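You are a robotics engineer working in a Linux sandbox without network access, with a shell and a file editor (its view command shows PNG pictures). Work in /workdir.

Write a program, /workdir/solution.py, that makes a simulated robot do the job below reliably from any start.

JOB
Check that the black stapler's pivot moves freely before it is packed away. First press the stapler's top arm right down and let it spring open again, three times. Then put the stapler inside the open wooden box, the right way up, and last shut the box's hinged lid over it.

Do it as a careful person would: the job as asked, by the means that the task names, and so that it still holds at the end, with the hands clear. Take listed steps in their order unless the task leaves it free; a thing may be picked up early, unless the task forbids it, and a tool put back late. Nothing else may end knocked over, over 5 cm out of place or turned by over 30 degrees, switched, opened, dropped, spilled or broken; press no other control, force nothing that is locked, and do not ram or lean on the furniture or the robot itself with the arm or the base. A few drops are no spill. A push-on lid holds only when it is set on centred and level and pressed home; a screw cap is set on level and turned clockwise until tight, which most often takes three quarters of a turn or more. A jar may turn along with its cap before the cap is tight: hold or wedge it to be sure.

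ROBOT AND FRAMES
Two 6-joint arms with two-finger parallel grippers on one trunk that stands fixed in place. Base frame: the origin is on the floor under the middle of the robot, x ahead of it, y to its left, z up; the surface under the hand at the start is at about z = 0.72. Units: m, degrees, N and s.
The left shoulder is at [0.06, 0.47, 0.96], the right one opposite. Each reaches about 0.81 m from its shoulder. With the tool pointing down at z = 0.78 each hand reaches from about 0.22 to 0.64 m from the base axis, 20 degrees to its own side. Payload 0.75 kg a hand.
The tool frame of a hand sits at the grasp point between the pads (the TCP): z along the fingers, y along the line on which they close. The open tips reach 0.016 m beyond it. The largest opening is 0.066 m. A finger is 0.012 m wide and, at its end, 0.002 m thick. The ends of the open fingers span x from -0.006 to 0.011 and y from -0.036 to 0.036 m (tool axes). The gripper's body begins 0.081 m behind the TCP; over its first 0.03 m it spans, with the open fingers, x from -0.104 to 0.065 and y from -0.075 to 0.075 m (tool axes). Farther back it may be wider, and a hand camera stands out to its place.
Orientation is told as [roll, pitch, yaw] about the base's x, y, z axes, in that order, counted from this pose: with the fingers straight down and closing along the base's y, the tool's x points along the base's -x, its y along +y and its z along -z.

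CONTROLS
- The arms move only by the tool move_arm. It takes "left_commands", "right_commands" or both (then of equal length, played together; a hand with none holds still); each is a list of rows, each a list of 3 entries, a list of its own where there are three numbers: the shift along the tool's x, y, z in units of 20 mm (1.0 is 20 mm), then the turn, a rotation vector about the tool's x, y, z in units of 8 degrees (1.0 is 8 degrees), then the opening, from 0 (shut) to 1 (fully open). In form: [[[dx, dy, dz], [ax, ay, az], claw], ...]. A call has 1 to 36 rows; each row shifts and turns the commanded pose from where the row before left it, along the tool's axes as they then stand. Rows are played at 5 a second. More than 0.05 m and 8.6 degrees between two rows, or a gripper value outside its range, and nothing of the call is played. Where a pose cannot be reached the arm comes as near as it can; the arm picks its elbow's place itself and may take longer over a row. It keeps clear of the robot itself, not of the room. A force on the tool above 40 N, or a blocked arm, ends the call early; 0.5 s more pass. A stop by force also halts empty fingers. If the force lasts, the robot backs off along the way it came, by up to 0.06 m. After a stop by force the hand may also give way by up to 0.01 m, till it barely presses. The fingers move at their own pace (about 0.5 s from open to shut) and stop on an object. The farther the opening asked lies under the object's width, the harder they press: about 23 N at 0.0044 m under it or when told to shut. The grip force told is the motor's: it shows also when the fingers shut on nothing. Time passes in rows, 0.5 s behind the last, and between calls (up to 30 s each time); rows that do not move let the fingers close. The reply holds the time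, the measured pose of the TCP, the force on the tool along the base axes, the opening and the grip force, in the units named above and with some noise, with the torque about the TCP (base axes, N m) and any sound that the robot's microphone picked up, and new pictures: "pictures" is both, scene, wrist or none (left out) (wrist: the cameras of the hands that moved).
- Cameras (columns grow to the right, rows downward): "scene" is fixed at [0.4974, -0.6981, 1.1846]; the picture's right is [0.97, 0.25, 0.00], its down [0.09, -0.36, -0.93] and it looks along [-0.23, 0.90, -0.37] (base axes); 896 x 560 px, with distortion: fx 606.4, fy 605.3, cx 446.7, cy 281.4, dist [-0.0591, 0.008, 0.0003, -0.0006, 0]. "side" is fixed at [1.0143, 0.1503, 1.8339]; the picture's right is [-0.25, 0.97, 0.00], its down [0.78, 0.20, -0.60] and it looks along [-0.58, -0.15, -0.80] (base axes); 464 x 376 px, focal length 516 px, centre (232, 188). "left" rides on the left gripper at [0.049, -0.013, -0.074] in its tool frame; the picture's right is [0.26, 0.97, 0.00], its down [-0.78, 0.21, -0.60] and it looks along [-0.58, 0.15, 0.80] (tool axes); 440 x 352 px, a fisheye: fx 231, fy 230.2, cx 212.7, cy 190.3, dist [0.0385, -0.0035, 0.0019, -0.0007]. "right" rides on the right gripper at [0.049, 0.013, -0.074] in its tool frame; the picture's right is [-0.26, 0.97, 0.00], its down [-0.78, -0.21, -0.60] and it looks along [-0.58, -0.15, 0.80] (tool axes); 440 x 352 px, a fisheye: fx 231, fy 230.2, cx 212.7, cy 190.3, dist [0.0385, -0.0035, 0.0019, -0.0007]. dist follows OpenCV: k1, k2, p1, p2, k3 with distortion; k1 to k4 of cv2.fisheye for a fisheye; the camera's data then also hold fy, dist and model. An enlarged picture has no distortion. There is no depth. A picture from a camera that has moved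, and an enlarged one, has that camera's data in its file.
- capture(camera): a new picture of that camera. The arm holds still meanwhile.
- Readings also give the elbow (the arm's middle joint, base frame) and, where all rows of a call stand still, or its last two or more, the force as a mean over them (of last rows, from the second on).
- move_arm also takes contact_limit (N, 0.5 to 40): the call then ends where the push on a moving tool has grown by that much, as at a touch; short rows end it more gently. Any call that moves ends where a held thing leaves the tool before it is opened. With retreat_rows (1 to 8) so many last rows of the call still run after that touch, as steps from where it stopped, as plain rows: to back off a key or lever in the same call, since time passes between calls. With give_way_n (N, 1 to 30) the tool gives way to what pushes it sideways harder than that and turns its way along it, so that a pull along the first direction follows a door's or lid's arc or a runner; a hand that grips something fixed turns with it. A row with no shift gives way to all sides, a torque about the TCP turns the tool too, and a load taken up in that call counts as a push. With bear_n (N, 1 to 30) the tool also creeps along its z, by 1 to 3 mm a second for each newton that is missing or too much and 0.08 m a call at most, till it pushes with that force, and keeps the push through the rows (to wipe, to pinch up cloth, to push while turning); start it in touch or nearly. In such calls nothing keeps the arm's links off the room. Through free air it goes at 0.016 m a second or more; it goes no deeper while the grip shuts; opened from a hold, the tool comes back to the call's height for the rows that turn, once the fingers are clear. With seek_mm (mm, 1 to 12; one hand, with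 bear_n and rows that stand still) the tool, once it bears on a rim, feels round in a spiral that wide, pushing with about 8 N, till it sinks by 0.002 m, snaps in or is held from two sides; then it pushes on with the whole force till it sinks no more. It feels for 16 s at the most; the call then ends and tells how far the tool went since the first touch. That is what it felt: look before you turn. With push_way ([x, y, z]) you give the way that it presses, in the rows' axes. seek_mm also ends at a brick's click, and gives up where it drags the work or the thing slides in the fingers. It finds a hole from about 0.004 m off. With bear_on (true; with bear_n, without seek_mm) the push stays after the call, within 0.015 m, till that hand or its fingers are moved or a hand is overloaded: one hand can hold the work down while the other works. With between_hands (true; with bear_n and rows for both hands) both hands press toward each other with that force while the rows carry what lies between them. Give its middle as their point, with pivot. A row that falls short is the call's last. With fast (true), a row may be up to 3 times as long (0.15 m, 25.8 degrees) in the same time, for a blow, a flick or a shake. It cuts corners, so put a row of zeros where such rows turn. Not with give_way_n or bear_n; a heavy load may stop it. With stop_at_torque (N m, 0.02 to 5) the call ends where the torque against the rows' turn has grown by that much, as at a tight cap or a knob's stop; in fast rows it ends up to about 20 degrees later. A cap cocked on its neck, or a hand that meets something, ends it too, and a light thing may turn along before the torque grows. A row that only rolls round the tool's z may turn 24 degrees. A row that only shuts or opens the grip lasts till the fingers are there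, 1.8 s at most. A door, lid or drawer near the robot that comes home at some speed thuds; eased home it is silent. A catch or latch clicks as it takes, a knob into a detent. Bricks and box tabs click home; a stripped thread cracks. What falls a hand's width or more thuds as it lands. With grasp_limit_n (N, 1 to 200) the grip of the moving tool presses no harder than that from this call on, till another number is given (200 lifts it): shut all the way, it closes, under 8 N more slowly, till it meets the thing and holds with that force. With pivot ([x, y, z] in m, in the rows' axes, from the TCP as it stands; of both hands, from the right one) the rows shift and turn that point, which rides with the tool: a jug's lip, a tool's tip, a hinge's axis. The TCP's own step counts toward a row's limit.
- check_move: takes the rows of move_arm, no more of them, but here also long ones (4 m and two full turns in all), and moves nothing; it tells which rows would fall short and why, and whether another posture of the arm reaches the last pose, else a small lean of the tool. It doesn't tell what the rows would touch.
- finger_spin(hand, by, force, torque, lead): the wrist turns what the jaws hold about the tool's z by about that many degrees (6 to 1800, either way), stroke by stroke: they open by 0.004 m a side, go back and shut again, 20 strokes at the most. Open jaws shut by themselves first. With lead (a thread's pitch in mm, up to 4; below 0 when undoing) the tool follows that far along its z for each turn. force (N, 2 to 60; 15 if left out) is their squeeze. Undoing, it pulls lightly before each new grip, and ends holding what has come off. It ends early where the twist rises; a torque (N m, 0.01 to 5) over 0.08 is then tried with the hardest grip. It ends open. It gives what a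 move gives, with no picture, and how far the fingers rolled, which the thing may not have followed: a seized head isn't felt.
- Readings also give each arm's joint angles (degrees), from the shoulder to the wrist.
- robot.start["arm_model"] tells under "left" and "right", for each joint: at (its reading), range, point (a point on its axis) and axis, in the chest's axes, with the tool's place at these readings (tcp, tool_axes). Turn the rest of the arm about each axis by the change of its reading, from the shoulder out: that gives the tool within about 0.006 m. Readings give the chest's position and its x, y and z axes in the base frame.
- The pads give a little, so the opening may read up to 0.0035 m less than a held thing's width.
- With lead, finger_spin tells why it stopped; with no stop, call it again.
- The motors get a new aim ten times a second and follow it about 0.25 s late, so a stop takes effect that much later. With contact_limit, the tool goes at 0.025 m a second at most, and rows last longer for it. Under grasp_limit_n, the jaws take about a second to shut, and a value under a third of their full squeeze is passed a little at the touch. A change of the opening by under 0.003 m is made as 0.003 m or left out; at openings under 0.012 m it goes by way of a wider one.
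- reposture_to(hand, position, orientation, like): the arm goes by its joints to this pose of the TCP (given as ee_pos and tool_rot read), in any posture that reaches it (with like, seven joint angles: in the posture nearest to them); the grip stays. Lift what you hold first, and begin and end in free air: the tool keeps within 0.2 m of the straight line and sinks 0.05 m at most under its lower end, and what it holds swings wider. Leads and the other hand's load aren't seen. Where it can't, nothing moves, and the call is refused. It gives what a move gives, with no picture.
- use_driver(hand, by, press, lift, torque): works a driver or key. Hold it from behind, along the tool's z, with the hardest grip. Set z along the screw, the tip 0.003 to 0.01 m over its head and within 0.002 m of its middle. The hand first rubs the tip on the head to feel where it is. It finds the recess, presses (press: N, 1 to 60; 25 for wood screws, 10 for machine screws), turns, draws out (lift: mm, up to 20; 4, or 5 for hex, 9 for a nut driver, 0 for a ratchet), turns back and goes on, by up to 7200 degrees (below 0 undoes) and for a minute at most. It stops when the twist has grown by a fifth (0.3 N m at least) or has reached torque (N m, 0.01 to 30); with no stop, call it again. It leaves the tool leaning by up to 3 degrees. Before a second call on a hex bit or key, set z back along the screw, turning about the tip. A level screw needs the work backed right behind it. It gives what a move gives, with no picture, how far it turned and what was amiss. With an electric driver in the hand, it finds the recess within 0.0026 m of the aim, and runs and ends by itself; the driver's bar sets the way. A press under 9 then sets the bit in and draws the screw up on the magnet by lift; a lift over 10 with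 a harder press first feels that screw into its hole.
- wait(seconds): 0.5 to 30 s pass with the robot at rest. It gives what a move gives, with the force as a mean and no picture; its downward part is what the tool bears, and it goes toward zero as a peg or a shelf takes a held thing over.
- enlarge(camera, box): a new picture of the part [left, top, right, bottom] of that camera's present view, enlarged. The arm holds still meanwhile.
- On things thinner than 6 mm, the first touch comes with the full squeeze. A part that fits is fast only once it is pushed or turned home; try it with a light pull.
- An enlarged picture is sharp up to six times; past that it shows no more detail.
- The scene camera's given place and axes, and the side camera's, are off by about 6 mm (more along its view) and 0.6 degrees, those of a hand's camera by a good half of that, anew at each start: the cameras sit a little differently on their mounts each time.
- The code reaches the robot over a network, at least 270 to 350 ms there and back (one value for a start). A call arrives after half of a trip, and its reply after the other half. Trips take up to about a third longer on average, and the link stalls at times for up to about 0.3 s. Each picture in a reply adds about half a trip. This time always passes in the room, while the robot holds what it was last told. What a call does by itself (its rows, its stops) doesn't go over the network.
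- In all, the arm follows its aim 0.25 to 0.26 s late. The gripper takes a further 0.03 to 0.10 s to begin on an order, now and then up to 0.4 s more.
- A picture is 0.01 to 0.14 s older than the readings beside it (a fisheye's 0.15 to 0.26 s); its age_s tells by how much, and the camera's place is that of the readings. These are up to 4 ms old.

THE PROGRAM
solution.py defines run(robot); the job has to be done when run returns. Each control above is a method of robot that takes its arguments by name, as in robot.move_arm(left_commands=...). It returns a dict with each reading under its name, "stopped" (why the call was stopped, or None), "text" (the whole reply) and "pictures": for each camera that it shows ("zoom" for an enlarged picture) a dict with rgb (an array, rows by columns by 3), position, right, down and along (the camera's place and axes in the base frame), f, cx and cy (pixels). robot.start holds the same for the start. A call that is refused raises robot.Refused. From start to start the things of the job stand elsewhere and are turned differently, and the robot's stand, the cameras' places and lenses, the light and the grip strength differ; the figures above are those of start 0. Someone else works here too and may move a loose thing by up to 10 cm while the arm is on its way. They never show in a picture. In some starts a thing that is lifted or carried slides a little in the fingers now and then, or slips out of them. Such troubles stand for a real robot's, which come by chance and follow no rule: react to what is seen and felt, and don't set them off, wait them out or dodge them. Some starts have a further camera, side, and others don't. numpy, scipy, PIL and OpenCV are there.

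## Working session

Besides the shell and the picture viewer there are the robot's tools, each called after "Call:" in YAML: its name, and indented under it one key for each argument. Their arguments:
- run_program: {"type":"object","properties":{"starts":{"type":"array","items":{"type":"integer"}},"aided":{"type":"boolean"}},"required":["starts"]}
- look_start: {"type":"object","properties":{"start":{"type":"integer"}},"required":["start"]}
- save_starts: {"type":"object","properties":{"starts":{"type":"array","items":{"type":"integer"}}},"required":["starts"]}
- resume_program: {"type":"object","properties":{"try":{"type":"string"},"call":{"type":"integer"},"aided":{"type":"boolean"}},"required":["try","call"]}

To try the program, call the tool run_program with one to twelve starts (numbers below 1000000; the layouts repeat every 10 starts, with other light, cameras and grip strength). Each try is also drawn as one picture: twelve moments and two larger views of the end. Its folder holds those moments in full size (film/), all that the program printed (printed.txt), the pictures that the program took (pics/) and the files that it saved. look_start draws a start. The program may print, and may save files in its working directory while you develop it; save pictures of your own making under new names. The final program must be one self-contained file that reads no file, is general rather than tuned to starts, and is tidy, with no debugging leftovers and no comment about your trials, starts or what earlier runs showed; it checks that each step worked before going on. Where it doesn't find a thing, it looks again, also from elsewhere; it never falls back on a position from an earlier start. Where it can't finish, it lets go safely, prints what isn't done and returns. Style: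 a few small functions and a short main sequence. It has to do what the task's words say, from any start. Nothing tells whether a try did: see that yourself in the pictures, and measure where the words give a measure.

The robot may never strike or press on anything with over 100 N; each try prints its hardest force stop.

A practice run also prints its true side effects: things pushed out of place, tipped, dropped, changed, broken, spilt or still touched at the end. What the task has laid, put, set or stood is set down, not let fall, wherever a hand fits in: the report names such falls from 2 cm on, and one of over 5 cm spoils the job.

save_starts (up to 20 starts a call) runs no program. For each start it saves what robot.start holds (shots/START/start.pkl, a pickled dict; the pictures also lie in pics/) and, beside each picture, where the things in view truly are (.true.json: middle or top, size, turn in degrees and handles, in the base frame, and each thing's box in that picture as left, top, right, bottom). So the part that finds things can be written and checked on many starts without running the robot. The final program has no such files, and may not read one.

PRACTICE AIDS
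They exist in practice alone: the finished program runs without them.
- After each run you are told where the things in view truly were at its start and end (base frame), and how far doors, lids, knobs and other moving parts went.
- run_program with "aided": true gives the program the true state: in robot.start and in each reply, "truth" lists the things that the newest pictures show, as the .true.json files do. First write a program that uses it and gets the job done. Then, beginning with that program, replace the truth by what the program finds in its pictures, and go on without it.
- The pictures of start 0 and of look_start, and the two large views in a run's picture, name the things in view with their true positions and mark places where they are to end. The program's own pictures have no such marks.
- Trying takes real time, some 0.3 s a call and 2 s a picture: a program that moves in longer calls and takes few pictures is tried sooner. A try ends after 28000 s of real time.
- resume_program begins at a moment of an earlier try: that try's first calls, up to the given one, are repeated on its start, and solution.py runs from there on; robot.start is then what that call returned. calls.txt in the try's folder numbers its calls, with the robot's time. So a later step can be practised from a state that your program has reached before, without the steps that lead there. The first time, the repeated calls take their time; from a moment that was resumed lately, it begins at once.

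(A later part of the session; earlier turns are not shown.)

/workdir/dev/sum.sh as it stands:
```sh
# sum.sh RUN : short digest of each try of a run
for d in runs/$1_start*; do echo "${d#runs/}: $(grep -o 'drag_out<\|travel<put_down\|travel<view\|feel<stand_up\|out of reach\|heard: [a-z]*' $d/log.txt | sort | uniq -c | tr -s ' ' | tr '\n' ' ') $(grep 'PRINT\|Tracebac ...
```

```bash
cd /workdir; cat dev/p5_job.py; cat dev/build.sh; cat dev/wrap.py
```

```text
# ---------------------------------------------------------------- the work cell

STANDING = np.array([1e-4, 1e-4, 4 * DEG, 0.012, 0.012, 1e-4])  # doubt about a standing thing's pose
HELD = np.repeat((6 * DEG, 0.007), 3)
HALF_TURN = frame(turn=(0, 0, 180))


class Thing:
    def __init__(self, name, shape):
        self.name, self.pose = name, None
        self.shape, self.shapes = shape, [shape]  # as last seen, and as it may now be

    @property
    def solids(self):
        return [] if self.pose is None else placed(self.shape.solids, self.pose)


class Cell:
    """The robot, and what it knows of box and stapler."""

    def __init__(self, robot):
        self.robot = robot
        self.arms = [Arm(robot, side) for side in ("left", "right")]
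        self.fixed = [camera for camera in ("scene", "side") if camera in robot.start["pictures"]]
        self.box, self.stapler = Thing("box", BOX), Thing("stapler", STAPLER)
        self.surveyed, self.presses, self.set_down, self.packed = False, 0, True, False

    @property
    def holder(self):
        return next((arm for arm in self.arms if arm.load is not None), None)

    def obstacles(self, thing=None):
        """The solids of all that stands on the table, but for that thing."""
        things = [self.box] if self.holder or self.packed else [self.box, self.stapler]
        return [solid for other in things if other is not thing for solid in other.solids]

    def picture(self, camera):
        carrier, cover = None, []
        for arm in self.arms:
            centres, radii = arm.balls(arm.pose, arm.width)
            if camera == arm.side:
                carrier = arm
                cover.append(np.column_stack([centres, radii + 0.004])[:FINGER_BALLS])
            else:
                cover.append(np.column_stack([centres, radii + 0.012]))
        return Picture(self.robot.capture(camera=camera)["pictures"][camera], np.vstack(cover), carrier)

    def pictures(self, *arms):
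        return [self.picture(camera) for camera in self.fixed + [arm.side for arm in arms]]

    def accept(self, thing, match):
        """Takes over the thing's pose, and what it tells about the cameras."""
        thing.shape, thing.pose = match.shape, match.pose
        for picture, error, count, score in zip(match.pictures, match.state[1:], match.counts, match.scores):
            if count > 40 and score > 0.5:
                picture.shift(np.linalg.inv(twist(error, picture.pivot)))
                picture.doubt, picture.bias = 0.3 * picture.doubt, np.zeros(6)
                if picture.arm:
                    picture.arm.learn(error)

    def spots(self, thing, reach):
        """Points on the table or the box's floor, within reach of where the thing was last."""
        spots = grid(np.arange(0.18, 0.85, 0.012), np.arange(-0.6, 0.6, 0.012), [TABLE])
        if thing.pose is not None:
            spots = spots[length((spots - thing.pose[:3, 3])[:, :2]) < reach]
        if thing is self.stapler:
            spots[distance(spots + 0.003 * UP, self.box.solids) < 0, 2] += Box.FLOOR
            spots = spots[distance(spots + 0.02 * UP, self.box.solids) > 0.01]
        return spots

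    def find(self, thing, pictures, reach=0.14):
        """Finds the thing within reach of where it was last; tells whether it did."""
        solids = placed(STAPLER.solids, self.holder.pose @ self.holder.load) if self.holder else self.obstacles(thing)
        spots = self.spots(thing, reach)
        last = [] if thing.pose is None else [upright(thing.pose, spots)]
        matches = [Match(shape, pose, pictures, STANDING, solids) for shape in thing.shapes for pose in last]
        if not any(match.convincing and match.score > 0.63 for match in matches):
            matches += [Match(shape, pose, pictures, STANDING, solids) for shape in thing.shapes
                        for pose in guesses(shape, pictures, spots, solids, last)]
        matches = [match for match in matches if match.convincing]
        if matches:
            self.accept(thing, max(matches, key=lambda match: match.evidence + sum(
                6 * match.pose[:3, 0] @ pose[:3, 0] for pose in last)))
        return bool(matches)

    def scan(self, pictures):
        """Points at table height: the largest patch that is seen to be bare table, and the others."""
        rows, solids = np.arange(0.1, 0.75, 0.012), self.obstacles()
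        points = grid(rows, np.arange(-0.55, 0.55, 0.012), [TABLE])
        bare = np.any([picture.shows(points, solids) & (picture.sample(points, BARE) < 0.6) for picture in pictures], 0)
        patches = ndimage.label(ndimage.binary_opening(bare.reshape(len(rows), -1), np.ones((3, 3))))[0].ravel()
        bare = (patches == 1 + np.bincount(patches, minlength=2)[1:].argmax()) & (distance(points, solids) > 0.01)
        return points[bare], points[~bare]

    def park(self, arm):
        """Takes the hand up and to its own side, out of the fixed cameras' way."""
        goals = frame(grid((0.2, 0.3), arm.shoulder[1] * np.array([0.6, 0.85, 1.2, 1.4]), [1.06])) @ DOWN
        middle = np.mean([thing.pose[:3, 3] for thing in (self.box, self.stapler) if thing.pose is not None]
                         or [(0.45, 0, TABLE)], axis=0)
        sight = np.vstack([np.linspace(self.robot.start["pictures"][camera]["position"], middle, 30)
                           for camera in self.fixed])
        clear = length(arm.balls(goals, OPEN)[0][:, :, None] - sight).min((1, 2))
        costs = arm.strain(goals) - np.minimum(clear, 0.2) + 0.1 * length(goals[:, :3, 3] - arm.pose[:3, 3])
        if apart(arm.pose, goals[costs.argmin()]) > 0.06:
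            arm.travel(goals[costs.argmin()], self.obstacles())

    def choose(self, plan, arms=None):
        """The arm with the cheapest plan, and that plan; the other arm makes room."""
        (cost, best), arm = min(((plan(arm), arm) for arm in arms or self.arms), key=lambda entry: entry[0][0])
        if cost == np.inf:
            raise Trouble("there is no room or reach for it")
        for other in self.arms:
            if other is not arm:
                self.park(other)
        return arm, best

    def view(self, point, facing=None):
        """Pictures from all cameras, after a free hand has gone to look at the point."""
        arm, pose = self.choose(lambda arm: plan_view(arm, point + 0.05 * UP, self.box.solids, facing),
                                [arm for arm in self.arms if arm.load is None])
        arm.travel(pose, self.obstacles(), OPEN)
        return self.pictures(arm)

    def search(self, thing, pictures):
        """Finds the thing anywhere on the table, if need be by looking from elsewhere."""
        points = [] if thing.pose is None else [thing.pose[:3, 3]]
        points += list(grid((0.33, 0.55), (0.25, 0, -0.25), [TABLE]))
        while not self.find(thing, pictures, 1.5):
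            if not points:
                raise Impasse(f"the {thing.name} is not to be found")
            with contextlib.suppress(Trouble):
                pictures = self.view(points.pop(0))
        return pictures

    def find_nose(self, pictures):
        """Makes sure which end of the stapler is its nose, and which way up it is."""
        stapler = self.stapler
        for second_look in (False, True):
            matches = [Match(shape, stapler.pose @ turn, pictures, STANDING, self.box.solids)
                       for shape in stapler.shapes for turn in (np.eye(4), HALF_TURN)]
            merits = [match.evidence + 10 * (match.shape is STAPLER) for match in matches]
            self.accept(stapler, matches[np.argmax(merits)])
            if second_look or np.diff(sorted(merits))[-1] > 20:
                return
            pictures = self.view(stapler.pose[:3, 3], stapler.pose[:3, 0])

    def survey(self):
        """Takes the hands out of the way, and finds box and stapler anew."""
        self.withdraw()
        pictures = self.search(self.box, self.pictures(*filter(None, [self.holder])))
        if not (self.holder or self.packed):
            self.stapler.shapes = [STAPLER] + TOPPLED_STAPLERS * (self.stapler.pose is not None)
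            self.find_nose(self.search(self.stapler, pictures))
            self.stapler.shapes = [self.stapler.shape]
        self.surveyed = True

    def confirm(self, arm, thing):
        """Looks whether the thing is where it was thought to be; gives the pictures."""
        before, pictures = thing.pose, self.pictures(arm)
        if not self.find(thing, pictures):
            raise Trouble(f"the {thing.name} is not to be seen")
        if apart(before, thing.pose) > 0.02:
            raise Shifted(f"the {thing.name} is not where it was")
        return pictures

    def hover(self, arm, thing, relative):
        """Brings the hand to a pose in the thing's frame, and looks."""
        arm.travel(thing.pose @ relative, self.obstacles(), OPEN if arm.load is None else None)
        return self.confirm(arm, thing)

    def close_in(self, arm, relative, height):
        """Brings the hand to that height over a pose in the stapler's frame, looking on the way and at the end."""
        if apart(arm.pose, raised(self.stapler.pose @ relative, HOVER)) > 0.02:
            self.hover(arm, self.stapler, raised(relative, HOVER))
        arm.settle(raised(self.stapler.pose @ relative, height))
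        self.confirm(arm, self.stapler)

    def withdraw(self):
        """Lifts the hands off whatever they were at, and parks the empty ones."""
        for arm in self.arms:
            if arm.pose[2, 3] < 0.85:
                if arm.load is None:
                    arm.grip(max(arm.opening, LET_GO))
                arm.lift(0.87 - arm.pose[2, 3])
            if arm.load is None:
                self.park(arm)


# ---------------------------------------------------------------- the job

def press_once(arm, touch):
    """Pushes the top arm down till it stands hard, and lifts the fingers off it."""
    arm.grip(0.01)
    arm.settle(raised(touch, 0.008))
    went_down = arm.feel(touch, 0.034, 11, hard=True) and (arm.pose - touch)[2, 3] < -0.007
    arm.lift(0.04)
    if not went_down:
        raise Trouble("the stapler's arm was not felt to go right down")


def test_pivot(cell):
    stapler, box = cell.stapler, cell.box
    while cell.presses < 3:
        arm, touch = cell.choose(lambda arm: plan_press(arm, stapler.pose, box.solids))
        cell.close_in(arm, touch, 0.016)
        press_once(arm, stapler.pose @ touch)
        pictures = cell.hover(arm, stapler, raised(touch, HOVER))
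        sprung, stuck = (Match(shape, stapler.pose, pictures, STANDING, box.solids).evidence
                         for shape in (STAPLER, PRESSED_STAPLER))
        if stuck > sprung + 10:
            raise Impasse("the stapler's arm does not spring open")
        cell.presses += 1


def check_load(cell, arm, pictures):
    """Measures how the stapler now sits in the fingers, where it may have slid or swung."""
    swing, *slide = grid(range(-110, 111, 6), np.linspace(-0.036, 0.036, 9), [0], np.linspace(-0.024, 0.032, 8)).T
    poses = arm.pose @ frame(turn=np.outer(swing, (0, 1, 0))) @ arm.load @ frame(np.transpose(slide))
    poses = [arm.pose @ arm.load] + [pose for picture in pictures for pose in sift(STAPLER, poses, picture, 2)]
    match = max((Match(STAPLER, pose, pictures, HELD, cell.box.solids) for pose in poses), key=lambda m: m.evidence)
    if match.score > 0.4:
        cell.accept(cell.stapler, match)
        arm.load = np.linalg.inv(arm.pose) @ match.pose


def take_hold(cell, arm, grip):
    """Shuts the fingers on the stapler; gives the pictures that show them there."""
    stapler = cell.stapler
    cell.close_in(arm, grip, 0.045)
    arm.grip(WIDE)
    arm.settle(stapler.pose @ grip)
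    arm.grip(0)
    pictures = cell.pictures(arm)
    gripped = 0.025 < arm.width < 0.042
    if not (gripped and cell.find(stapler, pictures) and apart(arm.pose, stapler.pose @ grip) < 0.025):
        raise Trouble("the fingers did not close on the stapler as planned")
    return pictures


def release(cell, arm, pose):
    """Leaves the stapler at that pose, and looks whether it stands."""
    arm.load, cell.stapler.pose, cell.set_down = None, pose, True
    arm.grip(LET_GO)
    arm.lift(HOVER)
    arm.grip(OPEN)
    pictures = cell.pictures(arm)
    if not (cell.find(cell.box, pictures) and cell.find(cell.stapler, pictures)):
        raise Trouble("the stapler is not seen to stand where it was put")


def drag_out(cell):
    """Slides the stapler into the open, where it stands too near the box to be lifted."""
    stapler, box = cell.stapler, cell.box
    arm, grip = cell.choose(lambda arm: plan_tow(arm, stapler.pose, box.pose))
    overview = cell.pictures(arm)
    _, taken = cell.scan(overview + take_hold(cell, arm, grip))
    _, shift = cell.choose(lambda arm: plan_drag(arm, stapler.pose, box.pose, taken, cell.arms), [arm])
    arm.move([shift @ raised(arm.pose, 0.01)], step=0.006)
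    release(cell, arm, shift @ stapler.pose)


def stand_up(cell):
    """If the stapler has toppled, bears on its base and draws it over till it stands."""
    stapler = cell.stapler
    for _ in range(6):
        if stapler.shape is STAPLER:
            return
        arm, way = cell.choose(lambda arm: plan_roll(arm, stapler.pose, stapler.shape.roll, cell.box.solids))
        cell.hover(arm, stapler, raised(way[0], HOVER))
        way = stapler.pose @ way
        arm.grip(0.01)
        arm.settle(raised(way[0], 0.008), 0.002)
        if arm.feel(way[0], 0.008, 4):
            arm.move(frame((arm.pose - way[0])[:3, 3]) @ way[1:], step=0.004, lead=arm.lag, touching=True)
        cell.survey()
    raise Impasse("the stapler cannot be stood up")


def pick_up(cell):
    stapler, box = cell.stapler, cell.box
    arm, grip = cell.choose(lambda arm: plan_pick(arm, stapler.pose, box.pose))
    overview = cell.pictures(arm)
    bare, _ = cell.scan(overview + take_hold(cell, arm, grip))
    on_table = np.vstack([bare, box.pose[:3, 3], place(stapler.pose, Stapler.BALLS[:, :3])])
    arm.edges = ConvexHull(on_table[:, :2]).equations
    arm.load, cell.set_down = np.linalg.inv(arm.pose) @ stapler.pose, False
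    arm.lift(HOVER)
    check_load(cell, arm, cell.pictures(arm))


def put_down(cell, plan, look):
    """Carries the stapler to the pose that plan gives, and lowers it till it stands; tells whether it could.

    Over that pose, look gives pictures of the stapler in the fingers, and the plan is made anew.
    """
    arm = cell.holder
    for looks in range(5):
        cost, target = plan(arm)
        if cost == np.inf:
            break
        goal = target @ np.linalg.inv(arm.load)
        if looks and apart(arm.pose, raised(goal, HOVER)) < 0.035:
            arm.settle(raised(goal, HOVER - 0.01), 0.004)
            arm.settle(raised(goal, 0.02))
            arm.feel(goal, 0.002, 3.5)
            release(cell, arm, target)
            return True
        arm.travel(raised(goal, HOVER), cell.obstacles())
        check_load(cell, arm, look(arm))
    return False


def put_on_table(cell):
    _, taken = cell.scan(cell.pictures(cell.holder))
    if not put_down(cell, lambda arm: plan_rest(arm, cell.box.pose, taken, cell.arms), cell.pictures):
        raise Trouble("there is no place to set the stapler down")


def put_in_box(cell):
    if not put_down(cell, lambda arm: plan_berth(arm, cell.box.pose, np.linalg.inv(arm.load)),
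                    lambda arm: cell.confirm(arm, cell.box)):
        put_on_table(cell)
        raise Trouble("the stapler has to be gripped anew")


def pack_stapler(cell):
    """Brings the stapler into the box; if it has fallen in, it is set down anew where the hand has room."""
    stapler, box = cell.stapler, cell.box
    for _ in range(8):
        if cell.holder:
            put_in_box(cell)
            continue
        inside = np.all(np.abs(local(box.pose, place(stapler.pose, Stapler.BALLS[:, :3]))[:, :2]) < Box.INNER)
        gripping, towing = (min(plan(arm, stapler.pose, box.pose)[0] for arm in cell.arms)
                            for plan in (plan_grip, plan_tow))
        if inside and (cell.set_down or gripping == np.inf):
            cell.packed = True
            return
        if not inside and gripping + lift_risk(stapler.pose, box.solids) > towing + 0.8:
            drag_out(cell)
        else:
            pick_up(cell)
    raise Impasse("the stapler cannot be brought into the box")


def shut_lid(cell):
    box = cell.box
    if box.shape is SHUT_BOX:
        return
    arm, sweep = cell.choose(lambda arm: plan_lid(arm, box.pose))
    cell.hover(arm, box, sweep[0])
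    sweep = box.pose @ sweep
    arm.settle(sweep[0], 0.005)
    box.shapes = [BOX, SHUT_BOX]
    arm.move(sweep[1:-3], [OPEN, *LID_OPENINGS[:-2]], 0.007)
    arm.settle(sweep[-3], touching=True)
    with contextlib.suppress(Trouble):  # if the finger cannot slide all the way out, lifting frees it
        arm.move(sweep[-2:], step=0.004, lead=arm.lag, touching=True)
    arm.lift(0.06)
    cell.park(arm)
    if not cell.find(box, cell.pictures()) or box.shape is BOX:
        raise Trouble("the lid is not seen to be shut")


def attempt(cell, step):
    """Does a step, looking round and trying again after trouble; tells whether it got done."""
    for _ in range(12):
        try:
            if not cell.surveyed:
                cell.survey()
            stand_up(cell)
            step(cell)
            return True
        except Exception as trouble:
            print(f"{step.__name__}: {trouble}")
            cell.surveyed = isinstance(trouble, Shifted)
            if isinstance(trouble, Impasse):
                break
    return False


def let_go(cell):
    """Sets down what is held, on a free spot or else on what is below, and takes the hands away."""
    mishaps = contextlib.suppress(Exception)
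    with mishaps:
        if cell.holder:
            put_on_table(cell)
    with mishaps:
        arm = cell.holder
        if arm and arm.feel(arm.pose, arm.pose[2, 3] - TABLE - 0.03, 3.5):
            arm.load = None
    with mishaps:
        cell.withdraw()


def run(robot):
    cell = Cell(robot)
    steps = {test_pivot: "press the stapler three times", pack_stapler: "put it in the box", shut_lid: "shut the lid"}
    for index, step in enumerate(steps):
        if not attempt(cell, step):
            let_go(cell)
            print("Not done:", "; ".join(list(steps.values())[index:]))
            return
cd /workdir/dev; cat p1_geometry.py p2_vision.py p3_arm.py p4_plan.py p5_job.py > final.py
if [ "$1" = final ]; then cp final.py ../solution.py; else cat final.py wrap.py $1 > ../solution.py; fi
python3 -c "exec(open('/workdir/solution.py').read())"; wc -l final.py


# ======== dev wrapper (not part of the final program)
import pickle, time, traceback
np.set_printoptions(precision=4, suppress=True, linewidth=220)
_T=[]; _P=[]; _S={'r':None,'n':0,'truth':{}}
_F=open('log.txt','w')
def _log(*a): _F.write(' '.join(str(x) for x in a)+'\n'); _F.flush()
def _d(A,B):
    return np.r_[(A-B)[:3,3]*1000,Rotation.from_matrix(A[:3,:3]@B[:3,:3].T).as_rotvec()/DEG].round(1)
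def _p(A): return np.r_[A[:3,3].round(4),Rotation.from_matrix(A[:3,:3]).as_euler('xyz',degrees=True).round(1)]
class _Rec:
    def __init__(s,r): s.r=r; s.start=r.start; _S['r']=r.start
    def __getattr__(s,n):
        if n=='Refused': return s.r.Refused
        def f(**k):
            r=getattr(s.r,n)(**k); _S['r']=r if 'left_ee_pos' in r else _S['r']; _S['n']+=1
            for line in r['text'].split('\n'):
                if 'heard' in line or 'short' in line: _log('   !!',line[:200])
            if r.get('pictures'): _P.append((_S['n'],r))
            t=r.get('truth'); t=t.get('things',t) if isinstance(t,dict) else t
            if t and n=='capture' and k['camera'] in('left','right'):
                _log('   truth',[(x['name'],x.get('centre'),x.get('yaw'),x.get('tilt')) for x in t if x['name'] in('stapler','block box','stapler arm') and 'centre' in x])
            return r
        return f
_play=Arm.play
def play(s,poses,op,step=0.03,**k):
    import inspect
    why=_play(s,poses,op,step,**k); st=[f.function for f in inspect.stack(0)[1:5] if f.function not in('move','f','<lambda>')][:2]
    _log(f"{_S['n']:3d} t={_S['r']['clock']:.0f} {s.side[0]} {'<'.join(st)} at",s.pose[:3,3].round(4),'lag',_d(s.reading,poses[-1]),'F',_S['r'][s.side+'_ft_force'],'w',s.width,'span',round(length(s.reading[:3,3]-.2*s.reading[:3,2]-s.shoulder),3),why or '')
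    return why
Arm.play=play
_set=Arm.settle
def settle(s,goal,*a,**k):
    _set(s,goal,*a,**k); _log('      settled',_d(s.pose,goal))
Arm.settle=settle
_M=Match.__init__; _ML=[]
def minit(s,*a,**k):
    _M(s,*a,**k); _ML.append(s)
Match.__init__=minit
_PI=Picture.__init__; _PL=[]
def pinit(s,*a,**k):
    _PI(s,*a,**k); s.n=_S['n']
Picture.__init__=pinit
_acc=Cell.accept
def accept(s,thing,m):
    _PL.append((_S['n'],thing.name,(getattr(m.shape,'lid_angle',None),getattr(m.shape,'roll',0)),[(p.n,p.data,p.eye,p.axes,p.covered,m.as_seen(i)) for i,p in enumerate(m.pictures)],m.solids))
    _acc(s,thing,m)
    _log(f"{_S['n']:3d} SEE {thing.name}{getattr(m.shape,'roll',0) or ''}",_p(m.pose),m.scores.round(2),m.counts,'ev',round(m.evidence),'others',[(round(x.evidence),round(apart(x.pose,m.pose)*1000)) for x in sorted(_ML,key=lambda x:-x.evidence) if x is not m and type(x.shape) is type(m.shape) and x.pictures is m.pictures][:6],*[(np.r_[p.arm.error,p.arm.eye_lift]*np.r_[[1/DEG]*3,[1000]*4]).round(1) for p in m.pictures if p.arm])
    _ML.clear()
Cell.accept=accept
_run=run; _print=print
def print(*a):
    import sys
    _log('PRINT',*a); _print(*a)
    if sys.exc_info()[0] and not issubclass(sys.exc_info()[0],(Trouble,Impasse)): _log(traceback.format_exc())
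def run(robot):
    try: _run(_Rec(robot))
    except Exception: _log(traceback.format_exc()); _print(traceback.format_exc()[-900:])
    import resource; _log('mem',resource.getrusage(0).ru_maxrss//1000,'cpu',round(time.process_time())); pickle.dump((_P,_PL),open('log.pkl','wb'))
```

Call:
run_program:
  starts: [116,126,127,128,130,131]

```text
start 116: the program ran to its end; ended at 234 s after 153 calls; force stops 2, the hardest at 40 N; side effects: none; picture: runs/033_start116/film.png
truly, at the start (base frame, m): stapler arm middle [0.362, 0.127, 0.761], turned to -0.0 degrees (shut 0.0, open 9.0); stapler middle [0.362, 0.129, 0.736], turned -96.0 degrees; block box top [0.561, -0.072, 0.726], turned -57.0 degrees; block box lid middle [0.511, 0.005, 0.858], turned to 104.0 degrees (shut 0.0, open 104.0); block box middle [0.561, -0.072, 0.754], turned -57.0 degrees
truly, at the end (base frame, m): stapler arm middle [0.564, -0.068, 0.767], turned to -0.0 degrees (shut 0.0, open 9.0); block box lid middle [0.561, -0.073, 0.792], turned to -0.0 degrees (shut 0.0, open 104.0); eraser middle [0.522, 0.327, 0.726], turned -135.0 degrees
truly, parts that move: stapler arm turns from 0 (shut) to 9 (open) degrees: -0 at the start, -0 to 9 on the way, -0 at the end; block box lid turns from 0 (shut) to 104 (open) degrees: 104 at the start, -0 to 104 on the way, -0 at the end
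pack_stapler: the right arm was stopped: stopped in row 4 (right hand): the force on the tool passed its limit at 40 N (the readings are from after the stop); the commanded pose is now the measured one
pack_stapler: the right arm was stopped: stopped in row 3 (right hand): the force on the tool passed its limit at 40 N (the readings are from after the stop); the commanded pose is now the measured one

start 126: the program ran to its end; ended at 249 s after 161 calls; force stops 3, the hardest at 40 N; side effects: none; picture: runs/033_start126/film.png
truly, at the start (base frame, m): stapler arm middle [0.362, 0.127, 0.761], turned to -0.0 degrees (shut 0.0, open 9.0); stapler middle [0.362, 0.129, 0.736], turned -96.0 degrees; block box top [0.561, -0.072, 0.726], turned -57.0 degrees; block box lid middle [0.511, 0.005, 0.858], turned to 104.0 degrees (shut 0.0, open 104.0); block box middle [0.561, -0.072, 0.754], turned -57.0 degrees; eraser middle [0.522, 0.327, 0.726], turned -135.0 degrees
truly, at the end (base frame, m): stapler arm middle [0.561, -0.076, 0.767], turned to -0.0 degrees (shut 0.0, open 9.0); block box lid middle [0.562, -0.074, 0.792], turned to -0.0 degrees (shut 0.0, open 104.0); eraser middle [0.522, 0.327, 0.726], turned -135.0 degrees; block box middle [0.561, -0.072, 0.754], turned -57.0 degrees; USB cable connector middle [0.593, -0.372, 0.723], turned -135.0 degrees
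truly, parts that move: stapler arm turns from 0 (shut) to 9 (open) degrees: -0 at the start, -0 to 9 on the way, -0 at the end; block box lid turns from 0 (shut) to 104 (open) degrees: 104 at the start, -0 to 104 on the way, -0 at the end
pack_stapler: the right arm was stopped: stopped in row 6 (right hand): the force on the tool passed its limit at 40 N (the readings are from after the stop); the commanded pose is now the measured one
pack_stapler: the right arm was stopped: stopped in row 5 (right hand): the force on the tool passed its limit at 40 N (the readings are from after the stop); the commanded pose is now the measured one
pack_stapler: the right arm was stopped: stopped in row 5 (right hand): the force on the tool passed its limit at 40 N (the readings are from after the stop); the commanded pose is now the measured one

start 127: the program ran to its end; ended at 261 s after 162 calls; force stops 0; side effects: none; picture: runs/033_start127/film.png
truly, at the start (base frame, m): stapler arm middle [0.367, 0.123, 0.761], turned to -0.0 degrees (shut 0.0, open 9.0); stapler middle [0.368, 0.124, 0.736], turned -148.0 degrees; block box top [0.438, -0.034, 0.726], turned -139.0 degrees; block box lid middle [0.507, 0.027, 0.858], turned to 104.0 degrees (shut 0.0, open 104.0); block box middle [0.438, -0.034, 0.754], turned -139.0 degrees; USB cable connector middle [0.452, -0.301, 0.723], turned -135.0 degrees; USB cable connector middle [0.528, -0.293, 0.723], turned 45.0 degrees; eraser middle [0.363, 0.293, 0.726], turned -135.0 degrees; USB cable middle [0.53, -0.304, 0.722]
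truly, at the end (base frame, m): stapler arm middle [0.443, -0.037, 0.767], turned to -0.0 degrees (shut 0.0, open 9.0); stapler middle [0.444, -0.038, 0.742], turned 139.0 degrees; block box top [0.438, -0.034, 0.726], turned -139.0 degrees; block box lid middle [0.437, -0.035, 0.792], turned to -0.0 degrees (shut 0.0, open 104.0); eraser middle [0.363, 0.293, 0.726], turned -135.0 degrees
truly, parts that move: stapler arm turns from 0 (shut) to 9 (open) degrees: -0 at the start, -0 to 9 on the way, -0 at the end; block box lid turns from 0 (shut) to 104 (open) degrees: 104 at the start, -0 to 104 on the way, -0 at the end

start 128: the program ran to its end; ended at 224 s after 161 calls; force stops 0; side effects: none; picture: runs/033_start128/film.png
truly, at the start (base frame, m): stapler arm middle [0.298, 0.153, 0.761], turned to -0.0 degrees (shut 0.0, open 9.0); stapler middle [0.299, 0.154, 0.736], turned -173.0 degrees; block box top [0.478, 0.007, 0.726], turned -158.0 degrees; block box lid middle [0.563, 0.041, 0.858], turned to 104.0 degrees (shut 0.0, open 104.0); block box middle [0.478, 0.007, 0.754], turned -158.0 degrees; USB cable connector middle [0.523, -0.301, 0.723], turned -135.0 degrees
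truly, at the end (base frame, m): stapler arm middle [0.482, 0.01, 0.767], turned to -0.0 degrees (shut 0.0, open 9.0); stapler middle [0.482, 0.008, 0.742], turned 129.0 degrees; block box top [0.476, 0.009, 0.726], turned -159.0 degrees; block box lid middle [0.475, 0.008, 0.792], turned to -0.0 degrees (shut 0.0, open 104.0); eraser middle [0.444, 0.405, 0.726], turned -135.0 degrees; USB cable connector middle [0.523, -0.301, 0.723], turned -135.0 degrees; block box middle [0.476, 0.009, 0.754], turned -159.0 degrees
truly, parts that move: stapler arm turns from 0 (shut) to 9 (open) degrees: -0 at the start, -0 to 9 on the way, -0 at the end; block box lid turns from 0 (shut) to 104 (open) degrees: 104 at the start, -0 to 104 on the way, -0 at the end

start 130: the program ran to its end; ended at 231 s after 150 calls; force stops 0; side effects: none; picture: runs/033_start130/film.png
truly, at the start (base frame, m): stapler arm middle [0.323, 0.076, 0.761], turned to -0.0 degrees (shut 0.0, open 9.0); stapler middle [0.322, 0.076, 0.736], turned 26.0 degrees; block box top [0.52, -0.011, 0.726], turned -67.0 degrees; block box lid middle [0.485, 0.073, 0.858], turned to 104.0 degrees (shut 0.0, open 104.0); eraser middle [0.432, 0.291, 0.726], turned -135.0 degrees; block box middle [0.52, -0.011, 0.754], turned -67.0 degrees
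truly, at the end (base frame, m): stapler arm middle [0.524, -0.016, 0.767], turned to -0.0 degrees (shut 0.0, open 9.0); stapler middle [0.523, -0.017, 0.742], turned 39.0 degrees; block box top [0.52, -0.011, 0.726], turned -67.0 degrees; block box lid middle [0.521, -0.013, 0.792], turned to -0.0 degrees (shut 0.0, open 104.0); eraser middle [0.432, 0.291, 0.726], turned -135.0 degrees; USB cable connector middle [0.487, -0.336, 0.723], turned -135.0 degrees; USB cable connector middle [0.563, -0.328, 0.723], turned 45.0 degrees; USB cable middle [0.566, -0.339, 0.722]
truly, parts that move: stapler arm turns from 0 (shut) to 9 (open) degrees: -0 at the start, -0 to 9 on the way, -0 at the end; block box lid turns from 0 (shut) to 104 (open) degrees: 104 at the start, -0 to 104 on the way, -0 at the end

start 131: the program ran to its end; ended at 217 s after 142 calls; force stops 0; side effects: none; picture: runs/033_start131/film.png
truly, at the start (base frame, m): stapler arm middle [0.288, 0.262, 0.761], turned to -0.0 degrees (shut 0.0, open 9.0); stapler middle [0.286, 0.261, 0.736], turned 29.0 degrees; block box top [0.489, 0.098, 0.726], turned 178.0 degrees; block box lid middle [0.581, 0.095, 0.858], turned to 104.0 degrees (shut 0.0, open 104.0); eraser middle [0.352, 0.426, 0.726], turned -135.0 degrees; block box middle [0.489, 0.098, 0.754], turned 178.0 degrees; USB cable connector middle [0.452, -0.301, 0.723], turned -135.0 degrees; USB cable middle [0.53, -0.304, 0.722]
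truly, at the end (base frame, m): stapler arm middle [0.489, 0.092, 0.767], turned to -0.0 degrees (shut 0.0, open 9.0); stapler middle [0.489, 0.091, 0.742], turned 87.0 degrees; block box top [0.489, 0.098, 0.726], turned 178.0 degrees; block box lid middle [0.487, 0.098, 0.792], turned to -0.0 degrees (shut 0.0, open 104.0); eraser middle [0.352, 0.426, 0.726], turned -135.0 degrees; USB cable connector middle [0.452, -0.301, 0.723], turned -135.0 degrees; USB cable connector middle [0.528, -0.293, 0.723], turned 45.0 degrees; USB cable middle [0.53, -0.304, 0.722]
truly, parts that move: stapler arm turns from 0 (shut) to 9 (open) degrees: -0 at the start, -0 to 9 on the way, -0 at the end; block box lid turns from 0 (shut) to 104 (open) degrees: 104 at the start, -0 to 104 on the way, -0 at the end
```

```bash
cd /workdir; sh dev/sum.sh 033; cat dev/lg.sh; grep -n "PRINT" runs/033_start116/log.txt runs/033_start126/log.txt; sh dev/lg.sh 033_start116 70 135 200
```

```text
033_start116:  4 heard: thud  3 travel<put_down  pack_stapler: the right arm was stopped: stopped in row 4 (right hand): the force on the tool passed its limit at 40 N (the readings are from after the stop); the commanded pose is now the measured one|pack_stapler: the right arm was stopped: stopped in row 3 (right hand): the force on the tool pass 
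033_start126:  4 heard: thud  4 travel<put_down  pack_stapler: the right arm was stopped: stopped in row 6 (right hand): the force on the tool passed its limit at 40 N (the readings are from after the stop); the commanded pose is now the measured one|pack_stapler: the right arm was stopped: stopped in row 5 (right hand): the force on the tool pass 
033_start127:  4 heard: thud  1 travel<put_down   
033_start128:  3 heard: thud  1 travel<put_down   
033_start130:  4 heard: thud  1 travel<put_down   
033_start131:  4 heard: thud  1 travel<put_down   
# lg.sh run from to [width]
awk -v a=$2 -v b=$3 '{ if ($1 ~ /^[0-9]+$/) n=$1; if (n>=a && n<=b) print }' runs/$1/log.txt | sed "s/  */ /g; s/\[ /[/g; s/ \]/]/g; s/, None, None//; s/('stapler arm'[^)]*), //; s/settle<settle/settle/" | cut -c1-${4:-200}
runs/033_start116/log.txt:100:PRINT pack_stapler: the right arm was stopped: stopped in row 4 (right hand): the force on the tool passed its limit at 40 N (the readings are from after the stop); the commanded pose is now the measured one
runs/033_start116/log.txt:103:PRINT pack_stapler: the right arm was stopped: stopped in row 3 (right hand): the force on the tool passed its limit at 40 N (the readings are from after the stop); the commanded pose is now the measured one
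runs/033_start126/log.txt:100:PRINT pack_stapler: the right arm was stopped: stopped in row 6 (right hand): the force on the tool passed its limit at 40 N (the readings are from after the stop); the commanded pose is now the measured one
runs/033_start126/log.txt:103:PRINT pack_stapler: the right arm was stopped: stopped in row 5 (right hand): the force on the tool passed its limit at 40 N (the readings are from after the stop); the commanded pose is now the measured one
runs/033_start126/log.txt:106:PRINT pack_stapler: the right arm was stopped: stopped in row 5 (right hand): the force on the tool passed its limit at 40 N (the readings are from after the stop); the commanded pose is now the measured one
 70 t=99 l feel<press_once at [0.361 0.1791 0.8001] lag [2. -3.6 6.7 -0.9 -0. -0.1] F [2.6, -0.6, 4.5] w 0.0095 span 0.42 
 71 t=100 l feel<press_once at [0.36 0.1792 0.7969] lag [1. -3.5 7. -0.9 -0. -0.1] F [2.1, -1.1, 5.8] w 0.0095 span 0.419 
 72 t=101 l feel<press_once at [0.36 0.1793 0.7937] lag [1. -3.4 7.3 -0.9 -0.1 -0.1] F [1.4, -1.8, 6.3] w 0.0095 span 0.418 
 73 t=102 l feel<press_once at [0.3603 0.1797 0.7914] lag [1.3 -3. 8.5 -0.8 -0.1 -0.2] F [1.6, -0.6, 7.2] w 0.0095 span 0.418 
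 74 t=103 l feel<press_once at [0.3604 0.1803 0.7876] lag [1.4 -2.4 8.2 -0.7 -0. -0.2] F [-0.5, 0.5, 8.5] w 0.0095 span 0.418 
 75 t=104 l feel<press_once at [0.3606 0.1806 0.7846] lag [1.6 -2.1 8.7 -0.7 -0. -0.2] F [0.5, 0.0, 9.4] w 0.0095 span 0.418 
 76 t=105 l feel<press_once at [0.3606 0.1807 0.7811] lag [1.6 -2. 8.7 -0.7 -0.1 -0.3] F [1.5, 1.4, 10.0] w 0.0095 span 0.417 
 !! heard: thud
 77 t=106 l feel<press_once at [0.3609 0.1814 0.7787] lag [1.9 -1.3 9.8 -0.6 -0.1 -0.2] F [-2.4, 4.1, 14.2] w 0.0099 span 0.417 
 78 t=107 l feel<press_once at [0.3612 0.1813 0.7786] lag [2.2 -1.4 13.2 -0.7 -0.2 -0.2] F [-5.1, 6.5, 19.1] w 0.0102 span 0.417 
 79 t=110 l lift<press_once at [0.3568 0.1842 0.8284] lag [-4.4 2.8 -12. 1.3 1.4 0.1] F [0.3, 1.3, -9.1] w 0.0095 span 0.423 
 80 t=111 l travel<hover at [0.3619 0.1769 0.8865] lag [0.8 -2.3 6.7 -0.6 -0. -0.2] F [0.7, -1.1, 5.4] w 0.066 span 0.437 
 83 SEE stapler [0.3545 0.132 0.72 -0. 0. -97.5] [0.8 0.77 0.77] [134 96 97] ev 155 others [] [0.4 -0.1 0.1 3.5 -8.2 0. -1.4]
 84 t=121 l travel<park at [0.3016 0.2804 1.0587] lag [1.5 -1.4 -1.3 0.1 0.9 0.2] F [9.2, -8.2, 4.6] w 0.066 span 0.433 
 88 t=128 r travel<hover at [0.3534 0.121 0.8499] lag [0.1 -2.1 1. -0.4 -0.1 -0.1] F [-16.6, -28.0, -0.7] w 0.066 span 0.586 
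 91 SEE stapler [0.3551 0.1215 0.72 0. 0. -96.9] [0.79 0.75 0.77] [133 81 74] ev 134 others [] [-3.1 -3.6 0.9 -3.2 2.4 1.8 -5.]
 92 t=131 r settle at [0.3543 0.1145 0.8367] lag [0.5 -0.2 1.2 -0.2 0. -0.1] F [-16.3, -29.6, 0.0] w 0.066 span 0.587 
 93 t=132 r settle at [0.3542 0.114 0.8276] lag [0.8 1.2 5.4 0.3 -0.2 -0.] F [5.6, 10.5, 4.6] w 0.066 span 0.585 
 94 t=134 r settle at [0.355 0.1128 0.816] lag [2. 1.3 7.2 0.4 -0.5 0.2] F [4.4, 6.5, 5.4] w 0.066 span 0.584 
 95 t=135 r settle at [0.3537 0.1119 0.8074] lag [1.9 0.6 6. 0.1 -0.4 0.2] F [2.1, 2.7, 4.8] w 0.066 span 0.584 
 settled [-0.3 -0.7 -1.6 -0.3 0.3 0.1]
 98 SEE stapler [0.356 0.1226 0.72 0. 0. -97.] [0.76 0.75 0.78] [123 74 97] ev 136 others [] [-3.2 -4. 1. -3.1 2.6 1.8 -3.8]
 99 t=138 r grip<take_hold at [0.3522 0.1104 0.8024] lag [0.7 -0.9 1.1 -0.4 -0.1 0.3] F [-15.0, -27.3, 1.7] w 0.0581 span 0.583 
100 t=139 r settle at [0.3533 0.112 0.788] lag [-0.6 -2.6 0.1 -0.6 0.1 0.1] F [-15.0, -28.1, 4.8] w 0.0581 span 0.584 
101 t=140 r settle at [0.3544 0.114 0.7756] lag [-0.8 -2.2 1.2 -0.8 0.2 -0.2] F [-14.5, -27.5, 4.8] w 0.0581 span 0.586 
102 t=142 r settle at [0.3561 0.1164 0.7669] lag [0.6 0.5 4.6 -0.2 -0.5 -0.] F [-1.9, -3.9, 4.4] w 0.0581 span 0.586 
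103 t=143 r settle at [0.3545 0.116 0.7647] lag [0.5 2.8 5.8 0.3 -0.6 0.2] F [-4.6, -7.8, 2.7] w 0.0581 span 0.586 
 settled [-0.4 2.3 0.8 0.5 0.1 0.3]
104 t=145 r grip<take_hold at [0.3561 0.1148 0.7641] lag [2.1 1.6 5.2 0.3 -0.4 -0.] F [-3.8, -8.0, 3.5] w 0.0347 span 0.586 
107 SEE stapler [0.3514 0.1212 0.72 0. 0. -96.9] [0.73 0.61 0.73] [96 54 61] ev 83 others [] [-3.1 -2.4 1.2 -3.3 2.8 1.9 -1.2]
108 t=150 r lift<pick_up at [0.3529 0.109 0.8341] lag [-3. -6.1 -36.4 -3.1 1.7 0.3] F [-1.6, -2.9, -11.9] w 0.035 span 0.594 
111 SEE stapler [0.3481 0.115 0.7919 0.3 -1.2 -96.2] [0.43 0.69 0.72] [98 49 58] ev 56 others [(56, 1), (55, 2), (55, 2), (55, 2), (55, 2)] [-2.6 -1.7 0.6 -3.4 3.5 2. -1.6]
112 t=158 r travel<put_down at [0.3508 0.1052 0.8635] lag [-212.3 183.8 9.9 -1.6 1.7 50.8] F [-18.8, -31.6, -5.0] w 0.035 span 0.592 stopped in row 4 (right hand): the force on the tool passed its lim
PRINT pack_stapler: the right arm was stopped: stopped in row 4 (right hand): the force on the tool passed its limit at 40 N (the readings are from after the stop); the commanded pose is now the measu
115 SEE box [0.5648 -0.0699 0.72 0. 0. -56.8] [0.67 0.7 0.] [250 254 0] ev 191 others [] [-2.6 -1.7 0.6 -3.4 3.5 2. -1.6]
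116 t=162 r travel<put_down at [0.3494 0.1017 0.8814] lag [-211.1 179.2 27.7 -1.2 1.1 50.3] F [-17.6, -31.8, -6.0] w 0.035 span 0.589 stopped in row 3 (right hand): the force on the tool passed its li
PRINT pack_stapler: the right arm was stopped: stopped in row 3 (right hand): the force on the tool passed its limit at 40 N (the readings are from after the stop); the commanded pose is now the measu
119 SEE box [0.5675 -0.0707 0.72 0. 0. -56.9] [0.67 0.7 0.] [250 252 0] ev 190 others [] [-2.6 -1.7 0.6 -3.4 3.5 2. -1.6]
120 t=172 r travel<put_down at [0.5632 -0.0768 0.8505] lag [-1.9 1.6 -2.7 0.3 0.9 0.1] F [-25.5, -20.0, -2.1] w 0.035 span 0.575 
123 SEE box [0.5577 -0.0659 0.72 0. 0. -57.1] [0.66 0.61 0.65] [228 192 15] ev 142 others [] [-2.6 -1.7 0.6 -3.4 3.5 2. -1.6]
123 SEE stapler [0.5655 -0.0696 0.8066 0.4 -1.4 -148.2] [0.49 0.68 0.6] [37 53 61] ev 45 others [(44, 1), (44, 2), (42, 4), (35, 6), (-11, 97), (-16, 86)] [-2.2 -0.9 1.4 -4.6 3.9 2.4 -0.8]
124 t=179 r settle at [0.5547 -0.0758 0.823] lag [-2.6 -1.3 -24.6 -0.8 2.2 -0.1] F [22.9, 16.7, -5.0] w 0.035 span 0.566 
125 t=180 r settle at [0.5555 -0.0726 0.8417] lag [-2.6 -0.9 -27.8 -0.9 2.4 0.1] F [26.7, 20.2, -5.6] w 0.035 span 0.565 
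 settled [-0.1 0.3 -3.6 -0.1 0.2 0.2]
126 t=182 r settle at [0.556 -0.0701 0.8319] lag [0.5 2.8 3.4 0.7 -0. 0.1] F [5.7, 3.6, 3.2] w 0.035 span 0.564 
127 t=183 r settle at [0.5543 -0.0709 0.8197] lag [-0.6 4.9 4.4 0.9 0.5 0.2] F [6.6, 4.4, 3.8] w 0.035 span 0.563 
128 t=184 r settle at [0.5559 -0.0739 0.806] lag [-0. 3.9 3.9 0.7 0.3 -0.1] F [6.6, 4.5, 3.2] w 0.035 span 0.561 
129 t=186 r settle at [0.5547 -0.0736 0.7908] lag [-0.7 3.2 2. 0.4 0.5 0.1] F [-1.5, -2.5, 2.6] w 0.035 span 0.56 
 settled [-0.8 -0.7 0.5 -0.3 0.2 0.2]
130 t=187 r feel<put_down at [0.5549 -0.0732 0.7859] lag [-1.1 2.9 0.9 0.2 0.5 0.3] F [-7.5, -5.8, 2.2] w 0.035 span 0.56 
131 t=188 r feel<put_down at [0.555 -0.0733 0.7827] lag [-1. 2.8 1.2 0.2 0.5 0.3] F [-6.9, -5.5, 3.4] w 0.035 span 0.56 
132 t=189 r feel<put_down at [0.5549 -0.0731 0.7796] lag [-1.1 3. 1.6 0.2 0.6 0.3] F [-7.8, -5.7, 3.1] w 0.035 span 0.56 
133 t=190 r feel<put_down at [0.5549 -0.0731 0.7757] lag [-1.1 3. 1.2 0.2 0.6 0.3] F [-6.6, -5.9, 3.3] w 0.035 span 0.56 
134 t=191 r feel<put_down at [0.555 -0.0728 0.7738] lag [-1. 3.3 2.8 0.2 0.5 0.3] F [-8.7, -7.1, 5.2] w 0.035 span 0.56 
135 t=192 r feel<put_down at [0.5556 -0.0724 0.7738] lag [-0.4 3.7 6.2 0.4 0.4 0.3] F [-13.1, -10.0, 8.9] w 0.035 span 0.56 
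```

```bash
cd /workdir; for f in runs/02[5-9]*/log.txt runs/03*/log.txt; do n=$(grep -c "^ *[0-9].*passed its lim" $f); [ $n -gt 0 ] && echo $f $n; done; for d in runs/0[23]*start*6; do echo $d $(grep -E "lift<pick_up" $d/log.txt | sed 's/  */ /g' | cut -c1-170); done; sh dev/lg.sh 033_start126 100 128 170
```

```text
runs/029_start112/log.txt 1
runs/033_start116/log.txt 2
runs/033_start126/log.txt 3
runs/028_start106 109 t=143 r lift<pick_up at [0.3589 0.1122 0.8318] lag [ -2.5 -5.8 -36.2 -3.2 1.7 0.1] F [-2.3, -2.5, -11.6] w 0.0335 span 0.584
runs/029_start116 120 t=164 l lift<pick_up at [0.3276 0.1936 0.8551] lag [ -3.9 3.8 -14.2 1.5 1.5 0.1] F [1.2, -0.5, -12.6] w 0.0323 span 0.411 181 t=263 r lift<pick_up at [0.3223 0.0484 0.8426] lag [ -2.4 -6.8 -27.6 -2.8 1.4 0.1] F [-0.7, -2.4, -11.6] w 0.0347 span 0.514
runs/033_start116 108 t=150 r lift<pick_up at [0.3529 0.109 0.8341] lag [ -3. -6.1 -36.4 -3.1 1.7 0.3] F [-1.6, -2.9, -11.9] w 0.035 span 0.594
runs/033_start126 108 t=157 r lift<pick_up at [0.3589 0.1136 0.8358] lag [ -2.4 -7.1 -35.2 -2.9 1.2 -0.1] F [2.1, 3.4, -10.2] w 0.0343 span 0.605
100 t=146 r grip<take_hold at [0.3565 0.1096 0.8045] lag [0.9 0.7 2.5 -0.3 -0.3 0.] F [-5.6, -8.9, 3.3] w 0.0581 span 0.58 
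101 t=148 r settle at [0.3602 0.1173 0.7905] lag [0.3 -1.3 1.6 -0.2 -0.2 0.1] F [-16.8, -31.4, 2.3] w 0.0581 span 0.594 
102 t=149 r settle at [0.3604 0.1182 0.7766] lag [-0.1 -2.3 0.6 -0.5 0. 0.1] F [-15.9, -29.8, 4.7] w 0.0581 span 0.596 
103 t=150 r settle at [0.3614 0.1201 0.7643] lag [0.4 -1.4 0.9 -0.7 0.3 0.1] F [-15.5, -28.6, 5.9] w 0.0581 span 0.599 
 settled [0.7 0.7 0.3 -0.4 0.6 0.1]
104 t=152 r grip<take_hold at [0.3628 0.1217 0.7637] lag [1.8 0.2 0.4 -0.3 -0.3 0.1] F [-4.9, -8.2, 2.5] w 0.0343 span 0.598 
107 SEE stapler [0.363 0.1287 0.72 -0. -0. -97.2] [0.59 0.67 0.72] [75 45 75] ev 68 others [] [-3.2 -4.2 0.5 3.5 2.2 -0.9 6.3]
108 t=157 r lift<pick_up at [0.3589 0.1136 0.8358] lag [-2.4 -7.1 -35.2 -2.9 1.2 -0.1] F [2.1, 3.4, -10.2] w 0.0343 span 0.605 
111 SEE stapler [0.3587 0.119 0.7913 -1.2 -0.6 -96.7] [0.46 0.7 0.7] [79 51 74] ev 61 others [(61, 2), (61, 2), (60, 3), (60, 2), (59, 2), (-2, 43)] [-3.2 -3.2 0.1 5.4 2.
112 t=166 r travel<put_down at [0.3568 0.108 0.9049] lag [-194.4 195.1 48.9 3.5 -1.9 33.4] F [-16.7, -32.9, -7.0] w 0.0343 span 0.595 stopped in row 6 (right hand): the f
PRINT pack_stapler: the right arm was stopped: stopped in row 6 (right hand): the force on the tool passed its limit at 40 N (the readings are from after the stop); the c
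115 SEE box [0.5552 -0.0739 0.72 0. 0. -57.3] [0.7 0.7 0.57] [239 263 10] ev 199 others [] [-3.2 -3.2 0.1 5.4 2.9 -1.4 3.9]
116 t=171 r travel<put_down at [0.3576 0.1091 0.9416] lag [-192.7 190.1 85.9 5.2 -3.5 33.6] F [-18.8, -33.1, -9.7] w 0.0343 span 0.597 stopped in row 5 (right hand): the 
PRINT pack_stapler: the right arm was stopped: stopped in row 5 (right hand): the force on the tool passed its limit at 40 N (the readings are from after the stop); the c
119 SEE box [0.5549 -0.0738 0.72 0. 0. -57.2] [0.68 0.69 0.61] [239 263 13] ev 196 others [] [-3.2 -3.2 0.1 5.4 2.9 -1.4 3.9]
120 t=176 r travel<put_down at [0.3583 0.1092 0.9782] lag [-191.7 190.1 122.7 7.3 -5.5 33.2] F [-17.3, -31.3, -12.2] w 0.0343 span 0.598 stopped in row 5 (right hand): th
PRINT pack_stapler: the right arm was stopped: stopped in row 5 (right hand): the force on the tool passed its limit at 40 N (the readings are from after the stop); the c
123 SEE box [0.5545 -0.0746 0.72 0. 0. -57.2] [0.69 0.7 0.68] [239 263 24] ev 204 others [] [-3.2 -3.2 0.1 5.4 2.9 -1.4 3.9]
124 t=185 r travel<put_down at [0.5464 -0.0779 0.8541] lag [-2.3 1.5 -2. 0.5 0.4 0.1] F [-25.8, -19.4, -3.3] w 0.0343 span 0.572 
127 SEE box [0.5505 -0.0764 0.72 0. 0. -57.3] [0.73 0.72 0.41] [172 194 13] ev 153 others [] [-3.2 -3.2 0.1 5.4 2.9 -1.4 3.9]
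127 SEE stapler [0.5439 -0.0763 0.8086 -3.1 -1.3 -130.6] [0.61 0.62 0.66] [57 40 76] ev 53 others [(53, 0), (53, 1), (53, 1), (53, 1), (52, 1), (51, 1)] [-4.8 -1.9 -0.1 1
128 t=191 r settle at [0.5491 -0.0809 0.8525] lag [1.9 2.7 3.7 0.9 0. 0.3] F [5.8, 4.3, 3.2] w 0.0343 span 0.572 
```

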